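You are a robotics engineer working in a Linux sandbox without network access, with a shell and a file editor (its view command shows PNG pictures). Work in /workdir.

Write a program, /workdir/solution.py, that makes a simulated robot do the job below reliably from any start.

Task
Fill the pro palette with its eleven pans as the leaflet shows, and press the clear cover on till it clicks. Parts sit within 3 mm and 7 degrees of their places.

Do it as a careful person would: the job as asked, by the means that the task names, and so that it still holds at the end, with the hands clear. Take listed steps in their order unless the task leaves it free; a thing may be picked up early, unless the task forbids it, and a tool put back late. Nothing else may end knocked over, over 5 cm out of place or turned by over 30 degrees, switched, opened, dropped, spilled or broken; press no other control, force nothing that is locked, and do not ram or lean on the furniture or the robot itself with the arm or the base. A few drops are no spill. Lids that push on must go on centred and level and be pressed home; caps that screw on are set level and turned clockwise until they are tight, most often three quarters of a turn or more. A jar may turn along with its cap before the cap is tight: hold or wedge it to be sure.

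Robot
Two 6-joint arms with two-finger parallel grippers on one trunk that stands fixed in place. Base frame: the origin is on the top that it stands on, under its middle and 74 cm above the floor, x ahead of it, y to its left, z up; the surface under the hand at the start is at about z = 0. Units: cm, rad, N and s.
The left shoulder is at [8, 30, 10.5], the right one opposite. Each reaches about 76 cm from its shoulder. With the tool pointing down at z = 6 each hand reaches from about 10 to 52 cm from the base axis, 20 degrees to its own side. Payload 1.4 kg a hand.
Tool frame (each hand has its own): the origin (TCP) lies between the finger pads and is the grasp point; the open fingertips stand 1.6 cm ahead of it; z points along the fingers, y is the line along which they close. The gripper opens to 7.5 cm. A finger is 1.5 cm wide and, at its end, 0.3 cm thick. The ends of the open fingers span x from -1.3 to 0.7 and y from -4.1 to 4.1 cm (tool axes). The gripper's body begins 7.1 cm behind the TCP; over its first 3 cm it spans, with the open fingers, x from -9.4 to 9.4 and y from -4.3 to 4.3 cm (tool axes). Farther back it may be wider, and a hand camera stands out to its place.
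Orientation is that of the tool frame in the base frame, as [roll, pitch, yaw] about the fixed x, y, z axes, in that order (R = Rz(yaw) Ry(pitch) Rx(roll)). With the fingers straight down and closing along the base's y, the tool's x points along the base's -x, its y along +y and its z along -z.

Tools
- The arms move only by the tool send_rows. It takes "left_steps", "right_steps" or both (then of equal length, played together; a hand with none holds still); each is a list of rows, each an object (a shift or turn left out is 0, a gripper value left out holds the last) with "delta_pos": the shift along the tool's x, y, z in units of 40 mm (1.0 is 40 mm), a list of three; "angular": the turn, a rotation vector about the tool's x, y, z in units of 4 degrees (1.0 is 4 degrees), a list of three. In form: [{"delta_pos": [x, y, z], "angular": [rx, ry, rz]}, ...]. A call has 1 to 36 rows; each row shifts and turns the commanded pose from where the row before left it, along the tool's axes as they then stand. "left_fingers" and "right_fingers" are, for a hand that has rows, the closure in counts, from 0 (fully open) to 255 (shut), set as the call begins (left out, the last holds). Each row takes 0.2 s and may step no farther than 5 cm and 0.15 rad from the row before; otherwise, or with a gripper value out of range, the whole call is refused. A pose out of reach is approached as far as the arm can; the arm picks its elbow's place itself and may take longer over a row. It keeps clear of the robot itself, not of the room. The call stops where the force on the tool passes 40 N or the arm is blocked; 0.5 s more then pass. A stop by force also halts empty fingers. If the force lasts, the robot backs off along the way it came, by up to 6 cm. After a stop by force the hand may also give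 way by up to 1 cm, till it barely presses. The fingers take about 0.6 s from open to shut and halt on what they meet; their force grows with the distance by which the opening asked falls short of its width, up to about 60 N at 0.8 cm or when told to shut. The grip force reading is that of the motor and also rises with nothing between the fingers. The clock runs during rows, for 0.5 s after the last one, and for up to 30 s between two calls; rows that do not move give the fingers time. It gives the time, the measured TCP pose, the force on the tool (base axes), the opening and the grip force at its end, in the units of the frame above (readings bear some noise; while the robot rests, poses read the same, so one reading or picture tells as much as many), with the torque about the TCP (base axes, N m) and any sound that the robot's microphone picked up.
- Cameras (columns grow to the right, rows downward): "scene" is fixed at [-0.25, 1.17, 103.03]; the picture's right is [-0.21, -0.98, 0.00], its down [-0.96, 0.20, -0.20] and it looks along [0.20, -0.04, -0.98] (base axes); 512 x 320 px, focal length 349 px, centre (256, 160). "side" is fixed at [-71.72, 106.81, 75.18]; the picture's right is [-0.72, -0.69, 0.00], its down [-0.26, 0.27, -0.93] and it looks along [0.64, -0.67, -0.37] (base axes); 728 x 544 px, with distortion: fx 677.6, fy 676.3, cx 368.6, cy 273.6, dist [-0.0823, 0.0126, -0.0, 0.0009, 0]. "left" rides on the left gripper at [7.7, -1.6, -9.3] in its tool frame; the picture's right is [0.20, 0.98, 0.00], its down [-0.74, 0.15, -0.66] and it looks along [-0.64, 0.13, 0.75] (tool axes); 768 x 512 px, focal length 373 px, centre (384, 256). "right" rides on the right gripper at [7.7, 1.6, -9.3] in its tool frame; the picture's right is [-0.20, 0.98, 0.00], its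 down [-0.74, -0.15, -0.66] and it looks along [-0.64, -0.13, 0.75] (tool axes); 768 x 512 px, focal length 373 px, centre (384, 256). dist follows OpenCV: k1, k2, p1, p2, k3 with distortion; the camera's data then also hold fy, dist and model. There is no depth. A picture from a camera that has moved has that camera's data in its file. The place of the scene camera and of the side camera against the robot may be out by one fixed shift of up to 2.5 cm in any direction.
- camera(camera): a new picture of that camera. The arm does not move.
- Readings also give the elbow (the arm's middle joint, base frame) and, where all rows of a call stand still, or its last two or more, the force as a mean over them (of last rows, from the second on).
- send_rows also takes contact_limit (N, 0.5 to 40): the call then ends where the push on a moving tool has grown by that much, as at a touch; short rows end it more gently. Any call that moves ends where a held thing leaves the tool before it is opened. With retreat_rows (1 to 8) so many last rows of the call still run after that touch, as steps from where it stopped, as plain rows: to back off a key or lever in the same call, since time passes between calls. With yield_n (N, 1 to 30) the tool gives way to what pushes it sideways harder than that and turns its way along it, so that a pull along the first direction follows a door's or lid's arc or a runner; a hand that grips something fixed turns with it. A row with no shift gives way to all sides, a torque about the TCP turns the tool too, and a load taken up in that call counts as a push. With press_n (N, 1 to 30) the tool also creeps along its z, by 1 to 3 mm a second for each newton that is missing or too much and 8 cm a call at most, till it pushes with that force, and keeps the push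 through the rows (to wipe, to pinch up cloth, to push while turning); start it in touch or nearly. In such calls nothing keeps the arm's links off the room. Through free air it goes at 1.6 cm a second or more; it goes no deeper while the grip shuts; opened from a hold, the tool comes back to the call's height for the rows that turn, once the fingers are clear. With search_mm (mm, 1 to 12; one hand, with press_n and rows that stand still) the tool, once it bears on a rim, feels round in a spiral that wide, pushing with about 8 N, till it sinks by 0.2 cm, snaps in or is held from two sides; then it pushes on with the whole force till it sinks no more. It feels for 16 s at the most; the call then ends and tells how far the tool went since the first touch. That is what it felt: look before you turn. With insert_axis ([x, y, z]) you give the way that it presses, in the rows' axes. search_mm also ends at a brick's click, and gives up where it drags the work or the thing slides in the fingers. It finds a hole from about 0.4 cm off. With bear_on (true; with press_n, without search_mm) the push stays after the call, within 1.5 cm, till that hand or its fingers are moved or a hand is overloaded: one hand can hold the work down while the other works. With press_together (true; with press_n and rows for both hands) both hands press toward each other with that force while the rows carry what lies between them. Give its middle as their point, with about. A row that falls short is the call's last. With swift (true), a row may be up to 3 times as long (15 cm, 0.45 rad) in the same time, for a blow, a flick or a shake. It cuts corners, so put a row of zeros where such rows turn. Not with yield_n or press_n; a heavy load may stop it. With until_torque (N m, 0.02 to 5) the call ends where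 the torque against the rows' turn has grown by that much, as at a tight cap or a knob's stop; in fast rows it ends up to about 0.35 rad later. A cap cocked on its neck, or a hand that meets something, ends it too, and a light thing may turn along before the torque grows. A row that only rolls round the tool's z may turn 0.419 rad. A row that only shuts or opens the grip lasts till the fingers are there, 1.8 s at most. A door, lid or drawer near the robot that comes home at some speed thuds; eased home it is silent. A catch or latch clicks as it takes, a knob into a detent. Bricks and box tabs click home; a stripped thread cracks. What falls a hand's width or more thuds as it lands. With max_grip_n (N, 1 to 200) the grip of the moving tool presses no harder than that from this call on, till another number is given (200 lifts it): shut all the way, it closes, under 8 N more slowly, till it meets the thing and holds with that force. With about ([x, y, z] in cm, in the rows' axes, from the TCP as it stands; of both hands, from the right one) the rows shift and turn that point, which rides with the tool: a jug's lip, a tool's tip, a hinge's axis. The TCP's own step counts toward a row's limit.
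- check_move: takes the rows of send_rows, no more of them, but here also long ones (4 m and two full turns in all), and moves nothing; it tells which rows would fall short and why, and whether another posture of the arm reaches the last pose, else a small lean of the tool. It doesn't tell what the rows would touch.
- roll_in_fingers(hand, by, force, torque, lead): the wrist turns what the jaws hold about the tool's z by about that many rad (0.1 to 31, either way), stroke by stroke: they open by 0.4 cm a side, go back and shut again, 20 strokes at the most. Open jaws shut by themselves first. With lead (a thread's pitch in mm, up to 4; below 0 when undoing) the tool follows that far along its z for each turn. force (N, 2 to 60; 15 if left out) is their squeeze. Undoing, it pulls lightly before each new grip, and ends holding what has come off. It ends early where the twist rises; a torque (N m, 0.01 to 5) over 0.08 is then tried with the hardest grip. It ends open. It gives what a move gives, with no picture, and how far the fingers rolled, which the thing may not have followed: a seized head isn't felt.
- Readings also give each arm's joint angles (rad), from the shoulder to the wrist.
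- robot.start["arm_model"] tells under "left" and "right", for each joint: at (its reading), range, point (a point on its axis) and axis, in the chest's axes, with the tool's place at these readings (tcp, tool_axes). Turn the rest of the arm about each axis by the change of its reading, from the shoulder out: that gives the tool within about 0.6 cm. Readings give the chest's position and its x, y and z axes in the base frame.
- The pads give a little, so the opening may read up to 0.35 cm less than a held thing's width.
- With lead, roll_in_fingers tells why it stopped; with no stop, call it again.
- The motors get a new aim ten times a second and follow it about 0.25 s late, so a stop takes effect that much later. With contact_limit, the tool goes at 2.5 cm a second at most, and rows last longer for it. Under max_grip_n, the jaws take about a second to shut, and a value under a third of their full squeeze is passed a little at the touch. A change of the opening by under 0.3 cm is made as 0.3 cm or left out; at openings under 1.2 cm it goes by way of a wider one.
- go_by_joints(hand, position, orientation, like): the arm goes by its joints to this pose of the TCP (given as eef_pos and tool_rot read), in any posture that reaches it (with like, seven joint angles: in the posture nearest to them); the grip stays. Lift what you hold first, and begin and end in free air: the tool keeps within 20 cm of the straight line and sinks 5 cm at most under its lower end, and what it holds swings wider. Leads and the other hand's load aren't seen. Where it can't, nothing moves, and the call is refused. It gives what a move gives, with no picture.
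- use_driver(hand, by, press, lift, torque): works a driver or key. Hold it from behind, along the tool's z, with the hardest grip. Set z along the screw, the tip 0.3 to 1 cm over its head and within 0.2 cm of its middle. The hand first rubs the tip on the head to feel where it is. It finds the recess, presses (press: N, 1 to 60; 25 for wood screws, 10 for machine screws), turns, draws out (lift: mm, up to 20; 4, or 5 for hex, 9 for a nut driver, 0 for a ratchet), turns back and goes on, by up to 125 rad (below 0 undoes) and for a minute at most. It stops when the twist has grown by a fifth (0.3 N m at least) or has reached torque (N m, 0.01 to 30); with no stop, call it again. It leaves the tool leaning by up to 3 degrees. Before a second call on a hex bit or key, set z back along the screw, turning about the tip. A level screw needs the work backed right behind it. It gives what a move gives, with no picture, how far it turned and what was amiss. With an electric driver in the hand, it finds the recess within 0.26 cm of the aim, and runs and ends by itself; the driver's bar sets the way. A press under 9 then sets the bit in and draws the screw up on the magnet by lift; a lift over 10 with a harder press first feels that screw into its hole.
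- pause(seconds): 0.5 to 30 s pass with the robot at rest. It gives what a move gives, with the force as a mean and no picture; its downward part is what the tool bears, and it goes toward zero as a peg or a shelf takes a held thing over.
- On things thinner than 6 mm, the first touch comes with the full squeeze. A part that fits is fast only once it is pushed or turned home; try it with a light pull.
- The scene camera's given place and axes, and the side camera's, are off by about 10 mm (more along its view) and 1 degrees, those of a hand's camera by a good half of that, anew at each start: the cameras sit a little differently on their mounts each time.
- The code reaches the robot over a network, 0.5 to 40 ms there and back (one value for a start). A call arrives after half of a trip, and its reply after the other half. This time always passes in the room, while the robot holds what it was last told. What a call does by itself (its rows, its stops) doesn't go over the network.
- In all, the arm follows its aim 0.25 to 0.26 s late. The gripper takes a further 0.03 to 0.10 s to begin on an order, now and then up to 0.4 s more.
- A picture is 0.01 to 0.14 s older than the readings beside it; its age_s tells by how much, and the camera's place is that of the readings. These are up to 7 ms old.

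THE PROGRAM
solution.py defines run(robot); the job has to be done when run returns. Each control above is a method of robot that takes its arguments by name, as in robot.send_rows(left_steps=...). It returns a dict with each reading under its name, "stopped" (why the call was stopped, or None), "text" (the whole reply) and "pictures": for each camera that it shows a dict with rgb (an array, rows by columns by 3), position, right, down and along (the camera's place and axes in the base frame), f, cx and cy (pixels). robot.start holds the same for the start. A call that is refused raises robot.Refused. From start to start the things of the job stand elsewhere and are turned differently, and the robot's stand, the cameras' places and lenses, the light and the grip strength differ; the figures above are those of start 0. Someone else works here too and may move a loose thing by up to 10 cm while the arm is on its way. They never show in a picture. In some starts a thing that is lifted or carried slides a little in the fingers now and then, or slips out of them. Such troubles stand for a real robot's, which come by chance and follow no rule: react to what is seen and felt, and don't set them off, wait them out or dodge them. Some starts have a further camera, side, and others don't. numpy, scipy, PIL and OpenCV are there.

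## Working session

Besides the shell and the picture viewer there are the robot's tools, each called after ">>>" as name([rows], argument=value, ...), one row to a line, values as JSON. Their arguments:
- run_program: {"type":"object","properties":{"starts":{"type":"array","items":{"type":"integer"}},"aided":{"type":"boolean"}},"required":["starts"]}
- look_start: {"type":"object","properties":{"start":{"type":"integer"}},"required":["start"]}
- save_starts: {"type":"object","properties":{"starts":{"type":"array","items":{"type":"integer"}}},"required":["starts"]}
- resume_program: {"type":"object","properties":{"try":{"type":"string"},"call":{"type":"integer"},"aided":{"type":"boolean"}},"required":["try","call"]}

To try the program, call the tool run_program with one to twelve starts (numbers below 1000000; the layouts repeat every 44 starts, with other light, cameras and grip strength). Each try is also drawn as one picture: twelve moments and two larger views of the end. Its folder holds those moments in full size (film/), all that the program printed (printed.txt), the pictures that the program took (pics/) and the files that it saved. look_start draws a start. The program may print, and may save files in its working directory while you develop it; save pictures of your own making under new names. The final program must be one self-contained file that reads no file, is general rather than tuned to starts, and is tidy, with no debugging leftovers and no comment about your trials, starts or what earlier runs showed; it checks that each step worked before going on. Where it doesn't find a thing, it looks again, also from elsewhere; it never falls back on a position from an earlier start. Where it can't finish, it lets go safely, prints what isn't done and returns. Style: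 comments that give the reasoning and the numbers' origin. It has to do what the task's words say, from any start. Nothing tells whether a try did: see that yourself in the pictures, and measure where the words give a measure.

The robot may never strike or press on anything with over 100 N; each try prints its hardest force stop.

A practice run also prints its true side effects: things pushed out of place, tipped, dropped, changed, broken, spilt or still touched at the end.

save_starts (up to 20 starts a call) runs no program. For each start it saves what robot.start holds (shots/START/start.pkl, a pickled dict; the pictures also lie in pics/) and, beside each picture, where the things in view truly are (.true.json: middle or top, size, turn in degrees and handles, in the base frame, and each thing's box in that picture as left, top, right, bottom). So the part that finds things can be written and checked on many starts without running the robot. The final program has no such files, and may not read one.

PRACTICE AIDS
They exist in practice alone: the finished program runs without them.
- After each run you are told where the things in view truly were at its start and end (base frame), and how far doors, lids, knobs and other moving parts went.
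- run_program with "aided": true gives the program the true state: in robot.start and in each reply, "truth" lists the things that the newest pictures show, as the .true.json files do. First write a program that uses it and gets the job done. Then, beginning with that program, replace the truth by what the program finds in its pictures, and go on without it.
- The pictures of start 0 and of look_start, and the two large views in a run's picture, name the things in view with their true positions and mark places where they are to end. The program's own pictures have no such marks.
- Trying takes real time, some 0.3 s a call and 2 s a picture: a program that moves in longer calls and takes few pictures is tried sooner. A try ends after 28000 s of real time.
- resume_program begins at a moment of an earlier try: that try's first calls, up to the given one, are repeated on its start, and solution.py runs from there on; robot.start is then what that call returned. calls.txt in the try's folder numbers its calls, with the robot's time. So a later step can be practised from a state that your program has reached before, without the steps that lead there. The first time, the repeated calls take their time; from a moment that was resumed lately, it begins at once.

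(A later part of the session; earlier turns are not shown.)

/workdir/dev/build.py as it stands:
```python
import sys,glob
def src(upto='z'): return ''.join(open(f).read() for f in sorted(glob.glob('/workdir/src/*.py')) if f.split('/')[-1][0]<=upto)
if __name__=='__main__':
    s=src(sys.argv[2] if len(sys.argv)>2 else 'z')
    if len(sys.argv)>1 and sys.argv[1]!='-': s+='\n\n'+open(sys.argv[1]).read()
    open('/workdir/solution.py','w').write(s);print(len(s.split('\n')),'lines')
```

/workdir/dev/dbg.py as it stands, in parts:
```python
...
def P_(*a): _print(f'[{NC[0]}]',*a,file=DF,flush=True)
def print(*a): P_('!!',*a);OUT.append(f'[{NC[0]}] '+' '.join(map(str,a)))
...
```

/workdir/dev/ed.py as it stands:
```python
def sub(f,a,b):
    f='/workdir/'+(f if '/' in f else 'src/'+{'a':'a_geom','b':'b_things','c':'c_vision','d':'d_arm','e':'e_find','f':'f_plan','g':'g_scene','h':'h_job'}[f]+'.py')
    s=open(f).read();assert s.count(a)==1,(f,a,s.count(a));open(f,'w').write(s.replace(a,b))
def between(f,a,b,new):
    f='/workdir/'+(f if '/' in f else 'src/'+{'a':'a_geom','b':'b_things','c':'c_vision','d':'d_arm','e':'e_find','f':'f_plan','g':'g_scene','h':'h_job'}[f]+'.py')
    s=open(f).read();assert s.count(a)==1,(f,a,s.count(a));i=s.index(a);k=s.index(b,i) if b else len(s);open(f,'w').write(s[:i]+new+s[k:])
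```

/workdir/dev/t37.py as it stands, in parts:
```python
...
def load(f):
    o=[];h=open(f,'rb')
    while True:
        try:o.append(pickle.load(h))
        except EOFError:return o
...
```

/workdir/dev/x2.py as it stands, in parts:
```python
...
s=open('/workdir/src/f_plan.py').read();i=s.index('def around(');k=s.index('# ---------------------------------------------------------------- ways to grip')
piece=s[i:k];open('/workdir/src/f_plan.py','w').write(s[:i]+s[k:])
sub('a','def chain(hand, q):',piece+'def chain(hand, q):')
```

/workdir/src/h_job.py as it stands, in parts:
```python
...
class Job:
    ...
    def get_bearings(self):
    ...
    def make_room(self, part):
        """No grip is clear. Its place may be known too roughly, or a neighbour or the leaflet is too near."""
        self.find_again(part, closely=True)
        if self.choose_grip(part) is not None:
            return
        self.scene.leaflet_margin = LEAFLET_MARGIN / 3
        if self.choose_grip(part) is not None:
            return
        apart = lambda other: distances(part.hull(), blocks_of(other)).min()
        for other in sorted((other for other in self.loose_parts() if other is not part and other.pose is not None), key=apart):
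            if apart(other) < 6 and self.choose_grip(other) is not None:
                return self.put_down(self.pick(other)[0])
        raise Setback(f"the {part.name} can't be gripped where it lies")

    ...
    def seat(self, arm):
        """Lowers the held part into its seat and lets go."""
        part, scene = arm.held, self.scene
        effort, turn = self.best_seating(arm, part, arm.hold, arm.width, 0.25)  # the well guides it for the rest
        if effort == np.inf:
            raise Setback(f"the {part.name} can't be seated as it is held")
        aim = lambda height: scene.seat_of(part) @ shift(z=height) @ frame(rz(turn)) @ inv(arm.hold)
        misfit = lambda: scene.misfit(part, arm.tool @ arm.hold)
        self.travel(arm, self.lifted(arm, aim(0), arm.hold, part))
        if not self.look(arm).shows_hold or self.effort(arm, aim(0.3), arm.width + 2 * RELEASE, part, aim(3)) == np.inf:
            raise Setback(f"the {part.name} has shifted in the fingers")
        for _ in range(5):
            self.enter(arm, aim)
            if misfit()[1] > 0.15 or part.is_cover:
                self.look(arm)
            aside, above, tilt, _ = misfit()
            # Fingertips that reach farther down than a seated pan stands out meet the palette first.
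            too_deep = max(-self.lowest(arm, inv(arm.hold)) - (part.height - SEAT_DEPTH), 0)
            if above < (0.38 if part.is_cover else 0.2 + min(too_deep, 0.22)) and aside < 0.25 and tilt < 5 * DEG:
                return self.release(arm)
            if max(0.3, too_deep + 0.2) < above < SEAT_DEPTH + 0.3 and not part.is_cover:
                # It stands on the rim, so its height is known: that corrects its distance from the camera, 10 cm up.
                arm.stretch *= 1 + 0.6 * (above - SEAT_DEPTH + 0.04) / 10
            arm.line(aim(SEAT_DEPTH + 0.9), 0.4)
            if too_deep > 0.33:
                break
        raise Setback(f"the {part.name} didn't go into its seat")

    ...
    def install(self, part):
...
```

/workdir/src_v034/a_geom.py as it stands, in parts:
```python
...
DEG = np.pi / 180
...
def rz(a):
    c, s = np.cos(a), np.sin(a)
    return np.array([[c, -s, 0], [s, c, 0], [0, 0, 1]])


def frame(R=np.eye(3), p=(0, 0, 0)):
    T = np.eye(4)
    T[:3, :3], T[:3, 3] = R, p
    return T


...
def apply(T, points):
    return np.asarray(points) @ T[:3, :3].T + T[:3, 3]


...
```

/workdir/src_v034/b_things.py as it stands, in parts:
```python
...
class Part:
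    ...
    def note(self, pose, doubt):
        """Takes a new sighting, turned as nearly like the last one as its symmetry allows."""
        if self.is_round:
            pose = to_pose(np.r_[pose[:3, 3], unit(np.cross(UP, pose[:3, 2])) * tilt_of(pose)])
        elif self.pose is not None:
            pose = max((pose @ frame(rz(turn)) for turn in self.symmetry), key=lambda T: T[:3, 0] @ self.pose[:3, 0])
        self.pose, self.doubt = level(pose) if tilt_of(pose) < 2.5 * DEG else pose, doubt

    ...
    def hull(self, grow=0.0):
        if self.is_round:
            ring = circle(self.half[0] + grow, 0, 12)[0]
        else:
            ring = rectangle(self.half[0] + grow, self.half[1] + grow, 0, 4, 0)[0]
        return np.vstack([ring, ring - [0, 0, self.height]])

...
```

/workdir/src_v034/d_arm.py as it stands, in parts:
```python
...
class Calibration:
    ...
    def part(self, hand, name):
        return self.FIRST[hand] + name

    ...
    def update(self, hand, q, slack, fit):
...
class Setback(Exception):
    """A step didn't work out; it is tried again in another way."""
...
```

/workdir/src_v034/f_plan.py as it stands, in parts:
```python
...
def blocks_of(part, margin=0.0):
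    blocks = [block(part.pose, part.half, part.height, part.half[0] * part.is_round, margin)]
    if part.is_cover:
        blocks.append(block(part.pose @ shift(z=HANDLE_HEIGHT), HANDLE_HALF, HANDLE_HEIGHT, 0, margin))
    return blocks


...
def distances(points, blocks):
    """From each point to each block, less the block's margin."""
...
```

```bash
cd /workdir/src; sed -n '/def choose_grip/,/def make_room/p' h_job.py; cat ../dev/t50.py | head -40; cat ../dev/unused.py
```

```text
    def choose_grip(self, part):
        """(arm, grip, direct): the best way to take the part, and whether that hand can seat it as it is; or None."""
        @functools.cache
        def seat_cost(arm, kind, exact):
            grip = kinds[kind]
            if exact:
                cost, _ = self.best_seating(arm, part, grip.hold, grip.width)
            else:  # a lower bound that is quick to get
                cost, _ = min(self.seatings(arm, part, grip.hold), default=(np.inf, 0))
            return 1.5 * cost + (grip.pitch / (12 * DEG)) ** 2

        options, kinds = [], {}
        for arm, grip in itertools.product(self.arms, grips_of(part)):
            T = part.pose @ inv(grip.hold)
            cost = grip.cost + self.bad_luck(part, arm, grip, T)
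            least = cost + strain(arm, T)
            if least < np.inf:
                kind = (grip.pitch, grip.width, round(grip.hold[2, 3], 2))
                kinds.setdefault(kind, grip)
                options.append((least + min(seat_cost(arm, kind, False), RELAY_COST), cost, arm, grip, kind))
        best = (np.inf, None)
        for least, cost, arm, grip, kind in sorted(options, key=lambda option: option[0]):
            if least >= best[0] - 0.8:
                break
            cost += self.effort(arm, part.pose @ inv(grip.hold), grip.gap, part, self.above(arm, part, grip))
            if cost < best[0]:
                onward = seat_cost(arm, kind, True)
                if cost + min(onward, RELAY_COST) < best[0]:
                    best = (cost + min(onward, RELAY_COST), (arm, grip, onward < RELAY_COST))
        return best[1]

    def make_room(self, part):
from rl import *
L=runlog2(30,171);e=L[-1]
cal=Calibration();cal.__dict__.update(pickle.loads(e['cal']))
class R: 
    start=load(0)
    class Refused(Exception): pass
job=Job(R());job.calibration.__dict__.update(cal.__dict__);job.scene.leaflet=e['leaflet']
for p in job.scene.pans: p.seated=p.name!='green shadow pan'
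g=job.scene.pans[6]
def best(pos,part=g):
    part.pose=shift(*pos);out=[]
    for arm in job.arms:
        b=(-9,)
        for grip in grips_of(part):
            T=part.pose@inv(grip.hold);j=arm.solve(T)
            if j is None: continue
            room=job.room(arm,tool_balls(arm.hand,grip.gap),job.scene.ground_blocks(.3))
            top=job.above(arm,part,grip)
            path=[arm.solve(T+t*(top-T)) for t in (0,.12,.3,.6,1)]
            if any(p is None for p in path): continue
            c=min(map(room.clearance,path))
            balls,up=arm_balls(arm.hand,j,room.in_tool)
            if c>b[0]: b=(c,grip.pitch/DEG,grip.gap,yaw_of(T)/DEG,room.from_robot(balls,up),room.from_robot(*arm_balls(arm.hand,arm.reading(j),room.in_tool)))
        out.append(np.round(b,2))
    return out
if __name__=='__main__':
    for pos in [(10.96,23,1.3),(11.2,22.4,1.4),(11.6,22.4,1.4),(12,22.4,1.4),(12,26,1.4),(12,30,1.4),(13,30,1.4),(15,30,1.4),(6,17.5,1.4),(9,18.5,1.4),(7.2,0,1.4),(5,5,1.4)]: print(pos,*best(pos))
import ast,re,collections
s=open('/workdir/solution.py').read();t=ast.parse(s)
loads=collections.Counter();stores=collections.Counter()
for n in ast.walk(t):
    if isinstance(n,ast.Name): (loads if isinstance(n.ctx,ast.Load) else stores)[n.id]+=1
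    elif isinstance(n,ast.Attribute): (loads if isinstance(n.ctx,ast.Load) else stores)[n.attr]+=1
    elif isinstance(n,(ast.FunctionDef,ast.ClassDef)): stores[n.name]+=1
    elif isinstance(n,ast.alias): stores[n.asname or n.name]+=1
print('never read',[k for k in stores if not loads[k] and not k.startswith('__')])
for f in ast.walk(t):
    if isinstance(f,ast.FunctionDef):
        L={n.id for n in ast.walk(f) if isinstance(n,ast.Name) and isinstance(n.ctx,ast.Load)}
        S={n.id for n in ast.walk(f) if isinstance(n,ast.Name) and isinstance(n.ctx,ast.Store)}|{a.arg for a in f.args.args}
        u=S-L-{'_','self'}
        if u: print(f.name,u)
print([(i+1,len(l)) for i,l in enumerate(s.split('\n')) if len(l)>130])
```

```bash
cd /workdir/dev && python - <<'E'
from ed import *
sub('h','distances(part.hull(), blocks_of(other)).min()','distances(apply(part.pose, part.hull()), blocks_of(other)).min()')
sub('h','''raise Setback(f"the {part.name} has shifted in the fingers")''','''raise Setback(f"the {part.name} can't be seated as it now sits in the fingers")''')
E
grep -n -i 'green' ../runs/030_start171/dbg.txt | head -20 | cut -c1-200; grep -n 'home' ../runs/030_start171/dbg.txt | head -20; ls ../runs/030_start171; ls /workdir/dev | tr '\n' ' '
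```

```text
86:[154] grip green shadow pan at [16.6 16.3  1.6] tilt 27 left pitch 0 gap 4.4 cost 0.0 direct cpu 19
88:[156] no grip green shadow pan [11.14 22.6   1.61]
90:[158] no grip green shadow pan [10.96 23.    1.15]
91:[158] no grip green shadow pan [10.96 23.    1.15]
92:[158] !! Setback: the green shadow pan can't be gripped where it lies
93:[158] no grip green shadow pan [10.96 23.    1.15]
95:[160] no grip green shadow pan [10.97 22.97  1.12]
96:[160] no grip green shadow pan [10.97 22.97  1.12]
97:[160] !! Setback: the green shadow pan can't be gripped where it lies
98:[160] no grip green shadow pan [10.97 22.97  1.12]
100:[162] no grip green shadow pan [10.99 22.95  1.14]
101:[162] no grip green shadow pan [10.99 22.95  1.14]
102:[162] !! Setback: the green shadow pan can't be gripped where it lies
103:[162] no grip green shadow pan [10.99 22.95  1.14]
105:[164] no grip green shadow pan [10.94 22.99  1.12]
106:[164] no grip green shadow pan [10.94 22.99  1.12]
107:[164] !! Setback: the green shadow pan can't be gripped where it lies
108:[164] no grip green shadow pan [10.94 22.99  1.12]
110:[166] no grip green shadow pan [10.98 22.95  1.13]
111:[166] no grip green shadow pan [10.98 22.95  1.13]
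22:[38]    home highlighter pan True 0.04 0.00 0.3 0.1
33:[62]    home contour pan True 0.06 0.00 0.1 0.0
44:[79]    home face powder pan True 0.08 0.03 0.3 0.0
61:[116]    home orange lip pan True 0.06 -0.03 0.2 0.2
72:[133]    home pink lip pan True 0.03 -0.02 0.0 0.1
85:[154]    home red lip pan True 0.05 -0.05 0.3 0.3
139:[188]    home purple shadow pan True 0.03 0.08 1.0 0.0
150:[207]    home teal shadow pan True 0.03 -0.03 0.5 0.0
163:[233]    home yellow shadow pan True 0.05 -0.03 0.7 0.0
174:[256]    home blue shadow pan True 0.07 -0.01 0.3 0.0
176:[258]    home highlighter pan True 0.01 0.01 0.5 0.2
177:[258]    home contour pan True 0.09 -0.06 0.3 0.1
178:[258]    home face powder pan False 0.10 -0.00 1.4 0.0
179:[258]    home orange lip pan True 0.03 -0.07 0.5 0.5
180:[258]    home pink lip pan True 0.04 -0.06 0.3 0.2
181:[258]    home red lip pan True 0.01 -0.13 0.5 0.5
182:[258]    home green shadow pan False 0.21 -0.17 7.9 0.0
183:[258]    home purple shadow pan True 0.08 -0.12 0.8 0.0
184:[258]    home teal shadow pan True 0.07 -0.18 0.1 0.0
185:[258]    home yellow shadow pan True 0.03 -0.10 1.4 0.0
calls.txt
dbg.txt
film
film.png
lag.pkl
log.pkl
pics
pre.pkl
printed.txt
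solution.py
a.png b.png ba1.pkl ba1.py ba2.pkl ba2.py build.py c.png common.py ctl.pkl dbg.py dbgs.py e.py e1.py e10.py e11.py e12.py e13.py e14.py e15.py e16.py e17.py e2.py e3.py e4.py e5.py e6.py e7.py e8.py e9.py ed.py fing.pkl fing.py fing2.py kf.py kin.py lag.py lib0.py m0.png m1.png m2.png m3.png mont.py mounts.pkl o1.pkl o1.txt o2.pkl o2.txt o3.pkl pf.py pr.sh q.py replay.pkl rl.py st.py stand.py t1.py t10.py t11.py t12.py t13.py t14.py t15.py t16.py t17.py t18.py t19.py t19b.py t2.py t20.py t21.py t22.py t23.py t24.py t25.py t26.py t27.py t28.py t29.py t3.py t30.py t31.py t32.py t33.py t34.py t35.py t36.py t37.py t38.py t39.py t4.py t40.py t41.py t42.py t43.py t44.py t45.py t46.py t47.py t48.py t49.py t5.py t50.py t51.py t52.py t53.py t54.py t55.py t56.py t57.py t58.py t6.py t7.py t8.py t9.py truecal.pkl unused.py v1.py v2.py v3.py vis0.py x1.py x2.py x3.py x4.py x5.py x6.py x7.py x_common.py 
```

```bash
cd /workdir/dev && cat dbgs.py | head -40; echo ----; cat rl.py | head -40; echo ---; sed -n 150,162p ../runs/030_start171/calls.txt | cut -c1-160; ls -t x*.py e*.py | head; echo; cat x7.py | head -60
```

```text
# ---- development wrapper
import pickle,time,os,json
np.set_printoptions(precision=2,suppress=True,linewidth=170)
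LOG=[];TRUTH={};NC=[0];T0=time.process_time()
DF=open('dbg.txt','a');OUT=[];_print=print
def P_(*a): _print(f'[{NC[0]}]',*a,file=DF,flush=True)
def print(*a): P_('!!',*a);OUT.append(f'[{NC[0]}] '+' '.join(map(str,a)))
class Spy:
    def __init__(s,r): s.r=r;s.start=r.start;s.Refused=r.Refused;s.tr(r.start)
    def tr(s,r):
        for t in r.get('truth',[]) or []: TRUTH[t['name']]=t
    def __getattr__(s,n):
        f=getattr(s.r,n)
        def g(**k):
            r=f(**k);NC[0]+=1;s.tr(r)
            x=[l for l in r['text'].split('\n') if not l.startswith(('left_','right_','chest','clock','left joints','right joints','elbow','picture'))]
            if n!='camera' and (r['stopped'] or 'heard' in r['text'] or 'reach' in r['text'] or 'press_n' in k): P_('   ',n,{a:b for a,b in k.items() if 'steps' not in a and 'axis' not in a},r['stopped'],' | '.join(x)[:330])
            return r
        return g
def _wrap(cls,name,after):
    f=getattr(cls,name)
    def g(s,*a,**k):
        r=f(s,*a,**k);after(s,r,*a,**k);return r
    setattr(cls,name,g)
def _look(s,arm,afresh=False,_f=Job.look):
    before=arm.tool;LAST.clear();n=len(LOG)
    try: v=_f(s,arm,afresh)
    finally:
        LOG[-1].update(hold=arm.hold,held=arm.held and arm.held.name,cal=pickle.dumps(s.calibration.__dict__ if len(LOG)<30 else {k:v for k,v in s.calibration.__dict__.items() if k!='P'}),seated=[p.seated for p in s.scene.pans],truth=dict(TRUTH),leaflet=s.scene.leaflet)
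        pickle.dump(LOG[-1],open('log.pkl','ab'))
    d=to_vector(inv(before)@arm.tool);m=''
    if arm.held is not None:
        a,z,t,y=s.scene.misfit(arm.held,arm.tool@arm.hold);m=f'held {LAST.get("hold","")} aside {a:.2f} up {z:.2f} tilt {t/DEG:.1f} turn {y/DEG:.1f}'
    P_(f'look {n} {arm.hand[0]}',arm.tool[:3,3].round(1),LAST.get('pal',''),f'corr {np.linalg.norm(d[:3]):.2f} {np.linalg.norm(d[3:])/DEG:.1f}' if v.shows_palette else '-',m)
    return v
LAST={}
Job.look=_look
_wrap(View,'__init__',lambda s,r,arm,rgb:LOG.append(dict(hand=arm.hand,q=arm.q,slack=arm.slack,gap=arm.gap,call=NC[0])))
_wrap(Calibration,'surprise',lambda s,r,h,q,sl,fit:LAST.update(pal=f'pal {fit.match:.2f}/{fit.seen} s{r:.1f}'))
def _hold(s,arm,view,_f=Job.see_hold):
----
from build import src
from common import *
import types,sys
exec(src());np.set_printoptions(precision=2,suppress=True,linewidth=170)
def view_of(e):
    cal=Calibration();cal.__dict__.update(pickle.loads(e['cal']))
    arm=types.SimpleNamespace(hand=e['hand'],calibration=cal,q=e['q'],slack=e['slack'],gap=e['gap']);v=View(arm,rgb_of(e))
    sc=Scene(cal);sc.leaflet=e['leaflet']
    for p,s in zip(sc.pans,e['seated']): p.seated=s
    return v,sc
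def draw(v,image,mask,edges,T,k=1,im=None,weakest=2):
    im=cv2.resize(np.clip(v.image,0,255).astype(np.uint8),None,fx=k,fy=k,interpolation=cv2.INTER_CUBIC) if im is None else im
    u,n=edges.in_picture(T);keep=visible(mask,u);u,n=u[keep],n[keep]
    o,s=find_edges(image,u,n,edges[keep],2)
    for a,b,c,d in zip(u,n,o,s):
        cv2.circle(im,tuple(np.round(((a+.5)*k-.5)*16).astype(int)),20,(0,255,0) if abs(c)<.8 and d>weakest else (255,0,0) if d>weakest else (0,128,255),-1,cv2.LINE_AA,4)
    return im
---
150 291.4 s send_rows
151 294.1 s send_rows
152 295.5 s send_rows
153 297.6 s send_rows
154 297.7 s camera
155 304.0 s send_rows
156 304.0 s camera
157 315.0 s send_rows
158 315.1 s camera
159 334.0 s send_rows
160 334.1 s camera
161 353.3 s send_rows
162 353.3 s camera
e17.py
e4.py
e3.py
e2.py
e1.py
e16.py
e15.py
e14.py
e13.py
e12.py

from ed import *
between('h',"    def find_mounts(self):","    def get_bearings",'''    def find_mounts(self):
        """Each camera's seat on its hand, from the open fingers in its picture."""
        for arm in self.arms:
            self.calibration.mounts[arm.hand] = nominal_mount(arm.hand)
        for arm in self.arms:
            rgb = self.robot.start["pictures"][arm.hand]["rgb"]
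            for inward in (0, 0.5, 1, None):
                fit = fit_mount(arm.hand, prepare(rgb), arm.gap)
                if fit.match > 0.75:
                    break
                if inward is None:
                    raise Setback(f"the {arm.hand} camera doesn't show its fingers")
                self.travel(arm, around(arm.hand, -SIDE[arm.hand] * inward, 24, 10), FULL_GAP)  # before another background
                rgb = self.robot.camera(camera=arm.hand)["pictures"][arm.hand]["rgb"]
            self.calibration.mounts[arm.hand] = inv(fit.pose)
            self.survey.append(View(arm, rgb))

''')
sub('h',"""        for arm in self.arms:
            self.calibration.mounts[arm.hand] = nominal_mount(arm.hand)
        for arm in self.arms:
            rgb =""","""        for arm in self.arms:
            rgb =""")
sub('h',"""        scene.leaflet = find_leaflet(self.survey)[0]
""","""        for view in itertools.chain([None], self.views_round(palette[:3, 3] + [18, 0, 0], 10, 4)):
            self.survey += [view] * (view is not None)
            scene.leaflet = find_leaflet(self.survey)
            if scene.leaflet is not None:
                break
""")
sub('h',"""        for view in itertools.chain([None], self.views_round(palette[:3, 3] + [18, 0, 0], 10, 4)):
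            self.survey += [view] * (view is not None)
            scene.leaflet = find_leaflet(self.survey)
            if scene.leaflet is not None:
                break
""","""        scene.leaflet = find_leaflet(self.survey)
        if scene.leaflet is None:
            for view in self.views_round(palette[:3, 3] + [18, 0, 0], 10, 4):  # it stands behind the board
                self.survey.append(view)
                scene.leaflet = find_leaflet(self.survey)
                if scene.leaflet is not None:
                    break
""")
sub('e',"    return frame(rz(yaw), (*place, 0)), score\n","    return frame(rz(yaw), (*place, 0)) if score > 0.35 else None  # a view of the whole sheet would score 1\n")
```

```bash
cd /workdir/dev && cat > res_tail.py <<'E'

# ---- resume helper (development only)
def _resume(s):
    L=[];f=open(RESUME_LOG,'rb')
    try:
        while True: L.append(pickle.load(f))
    except EOFError: pass
    e=[e for e in L if e['call']<=RESUME_CALL][-1]
    s.calibration.__dict__.update(pickle.loads([e for e in L if 'P' in pickle.loads(e['cal'])][-1]['cal']))
    s.calibration.__dict__.update(pickle.loads(e['cal']))
    s.scene.leaflet=e['leaflet']
    for p,x in zip(s.scene.pans,e['seated']): p.seated=x
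    for p in s.scene.parts:
        if not p.seated:
            t=e['truth']['palette cover' if p.is_cover else p.name];c=t['centre']
            p.note(frame(rz((t['yaw']+90)*DEG),(c[0],c[1],c[2]+(.3 if p.is_cover else .7))),2.0)
    P_('resumed',[(p.name[:4],p.seated) for p in s.scene.parts])
Job.get_bearings=_resume
def _do(s):
    s.get_bearings()
    for n in RESUME_PARTS: s.install(next(p for p in s.scene.parts if p.name.startswith(n)))
Job.do=_do
E
(cat dbg.py; echo; echo "RESUME_LOG='/workdir/runs/030_start171/log.pkl';RESUME_CALL=158;RESUME_PARTS=['green']"; cat res_tail.py) > tmp_res.py; python build.py tmp_res.py
python - <<'E'
import pickle
L=[];f=open('/workdir/runs/030_start171/log.pkl','rb')
try:
    while True: L.append(pickle.load(f))
except EOFError: pass
e=[e for e in L if e['call']<=158][-1]
print(e['call'],e['seated'],{k:(v['centre'],v['yaw']) for k,v in e['truth'].items()})
E
```

```text
2151 lines
158 [np.True_, np.True_, True, np.True_, np.True_, np.True_, False, False, False, False, False] {'face powder pan': ([29.6, 5.7, 2.9], 19.0), 'contour pan': ([30.7, -0.8, 2.9], -90.0), 'highlighter pan': ([30.7, -7.0, 2.9], 90.0), 'red lip pan': ([26.6, 0.5, 2.9], -180.0), 'pink lip pan': ([26.6, -3.8, 2.9], 0.0), 'orange lip pan': ([26.6, -8.1, 2.9], -180.0), 'teal shadow pan': ([40.4, 25.5, 1.5], -123.0), 'purple shadow pan': ([29.8, 32.5, 0.7], 93.0), 'green shadow pan': ([11.2, 22.4, 0.7], -79.0), 'blue shadow pan': ([44.2, 35.2, 0.7], -89.0), 'yellow shadow pan': ([25.2, 17.5, 1.5], -162.0), 'palette cover': ([32.5, -30.5, 2.4], -29.0), 'beige work board': ([31.6, -0.5, 0.7], -90.0), 'pro palette': ([26.6, -0.5, 1.8], -90.0), 'palette leaflet': ([59.2, 0.1, 13.3], -85.0), 'press bed': ([39.6, 29.3, -28.9], -90.0), 'brown work board': ([35.6, 29.3,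 -33.1], -90.0)}
```

>>> resume_program(try="030_start171", call=158, aided=true)

```text
start 171: the program ran to its end; ended at 383 s after 37 calls; force stops 0; side effects: none; picture: runs/035_start171/film.png
truly, at the start (base frame, cm): face powder pan middle [32.7, 22.5, 1.5], turned 48.0 degrees; contour pan middle [41.9, 18.4, 1.5], turned 144.0 degrees; highlighter pan middle [39.4, -1.2, 1.5], turned 55.0 degrees; red lip pan middle [30.7, 13.2, 1.5], turned -163.0 degrees; pink lip pan middle [41.3, -15.4, 1.5], turned -73.0 degrees; orange lip pan middle [21.9, 22.3, 1.5], turned -103.0 degrees; teal shadow pan middle [40.4, 25.5, 1.5], turned -123.0 degrees; purple shadow pan middle [29.8, 32.5, 0.7], turned 93.0 degrees; green shadow pan middle [16.8, 16.2, 1.2], turned 126.0 degrees; blue shadow pan middle [44.2, 35.2, 0.7], turned -89.0 degrees; yellow shadow pan middle [25.2, 17.5, 1.5], turned -162.0 degrees; palette cover middle [32.5, -30.5, 2.4], turned -29.0 degrees; beige work board middle [31.6, -0.5, 0.7], turned -90.0 degrees; pro palette middle [26.6, -0.5, 1.8], turned -90.0 degrees; palette leaflet middle [59.2, 0.1, 13.3], turned -85.0 degrees; press bed middle [39.6, 29.3, -28.9], turned -90.0 degrees
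truly, at the end (base frame, cm): face powder pan middle [29.6, 5.7, 2.9], turned 19.0 degrees; contour pan middle [30.7, -0.8, 2.9], turned -90.0 degrees; highlighter pan middle [30.7, -7.0, 2.9], turned 90.0 degrees; red lip pan middle [26.6, 0.5, 2.9], turned -180.0 degrees; pink lip pan middle [26.6, -3.8, 2.9], turned 0.0 degrees; orange lip pan middle [26.6, -8.1, 2.9], turned -180.0 degrees; teal shadow pan middle [40.4, 25.5, 1.5], turned -123.0 degrees; purple shadow pan middle [29.8, 32.5, 0.7], turned 93.0 degrees; green shadow pan middle [22.4, -0.5, 2.9], turned -125.0 degrees; blue shadow pan middle [44.2, 35.2, 0.7], turned -89.0 degrees; yellow shadow pan middle [25.2, 17.5, 1.5], turned -162.0 degrees; palette cover middle [32.5, -30.5, 2.4], turned -29.0 degrees; pro palette middle [26.6, -0.5, 1.8], turned -90.0 degrees; beige work board middle [31.6, -0.5, 0.7], turned -90.0 degrees; palette leaflet middle [59.2, 0.1, 13.3], turned -85.0 degrees
[37] Not in place: purple shadow pan, teal shadow pan, yellow shadow pan, blue shadow pan, cover
[37] cpu 9 pictures 8
```

```bash
cd /workdir/runs; cut -c1-200 035_start171/dbg.txt
```

```text
[0] resumed [('high', np.True_), ('cont', np.True_), ('face', True), ('oran', np.True_), ('pink', np.True_), ('red ', np.True_), ('gree', False), ('purp', False), ('teal', False), ('yell', False), ('b
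[0] grip green shadow pan at [11.2 22.4  1.4] tilt 0 left pitch -8 gap 3.6 cost 9.2 relay cpu 6
[5] look 0 l [11.9 22.2  6.7] pal 0.99/126 s3.4 corr 0.07 0.2 
[8] look 1 l [11.9 22.3  2.1]  - 
[8]       pre green shadow pan expect 0.93 seen 1.03 match 1.00 d [-0.02 -0.04 -0.11] x 0.66 y -0.04 tilt 0.6
[9]       shut gap 2.68
[12] look 2 l [13.1 -0.9  7.2] pal 0.95/346 s3.1 corr 0.13 0.2 held d 0.04 1.5 depth 1.07 aside 9.47 up 3.05 tilt 1.9 turn 0.0
[16] grip green shadow pan at [13.  -0.5  1.4] tilt 0 left pitch 0 gap 4.4 cost 0.0 direct cpu 8
[18] look 3 l [13.2 -0.5  6.9] pal 0.93/317 s3.7 corr 0.18 0.2 
[21] look 4 l [13.1 -0.3  2.3] pal 0.95/197 s1.9 corr 0.02 0.0 
[21]       pre green shadow pan expect 0.64 seen 0.69 match 1.00 d [ 0.05 -0.   -0.05] x -0.09 y -0.02 tilt 0.3
[22]       shut gap 2.68
[25] look 5 l [22.6 -0.2  7.5] pal 0.94/316 s2.3 corr 0.06 0.2 held d 0.03 0.7 depth 0.69 aside 0.28 up 3.13 tilt 1.0 turn 0.0
[27] look 6 l [22.4 -0.5  5.3] pal 0.96/276 s2.5 corr 0.03 0.1 held d 0.01 0.4 depth 0.69 aside 0.16 up 0.89 tilt 0.8 turn 0.0
[31]       trim 4 miss mm [-0.1  0.1] height 0.21
[32]       entered green shadow pan aside 0.06 up 0.01 stretch 1.000
[35] look 7 l [22.2 -0.5  6.7] pal 0.82/346 s2.1 corr 0.05 0.1 
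[35]    home green shadow pan True 0.04 0.05 0.3 0.0
[37] !! Not in place: purple shadow pan, teal shadow pan, yellow shadow pan, blue shadow pan, cover
[37] !! cpu 9 pictures 8
```

```bash
cd /workdir/dev && python build.py - && python unused.py; python -m pyflakes ../solution.py 2>/dev/null; grep -n -i -E 'truth|pickle|open\(|debug|trial|earlier run|TODO|print\(' ../solution.py; echo; grep -n -i -E '#.*\b(start|starts|run|runs|try|tries)\b|""".*\b(start|starts|run|runs|try|tries)\b' ../solution.py; awk 'length>120' ../solution.py | wc -l; cp -r ../src ../src_v036; md5sum ../solution.py
```

```text
2037 lines
never read ['run', '_']
[]
1971:                    print("Setback:", why)
1991:                print("Setback:", why)
2028:        print("Giving up:", why)
2034:            print("Not at rest:", why)
2036:    print("Not in place: " + ", ".join(missing) if missing else "The palette is filled and its cover has clicked on.")

108:# Lengths and joint ranges are those of robot.start["arm_model"]; the arms mirror each other.
543:        """Starts the palette anew, lying flat at about this place."""
700:        """Runs through these joint angles, each command leading its joint by the friction's lag.
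1315:        if self.leaflet is None:  # till it is found, nothing goes farther ahead than the fingers stood at the start
32
09f8e03a243c0b0f645a03d4f7c7cf99  ../solution.py
```

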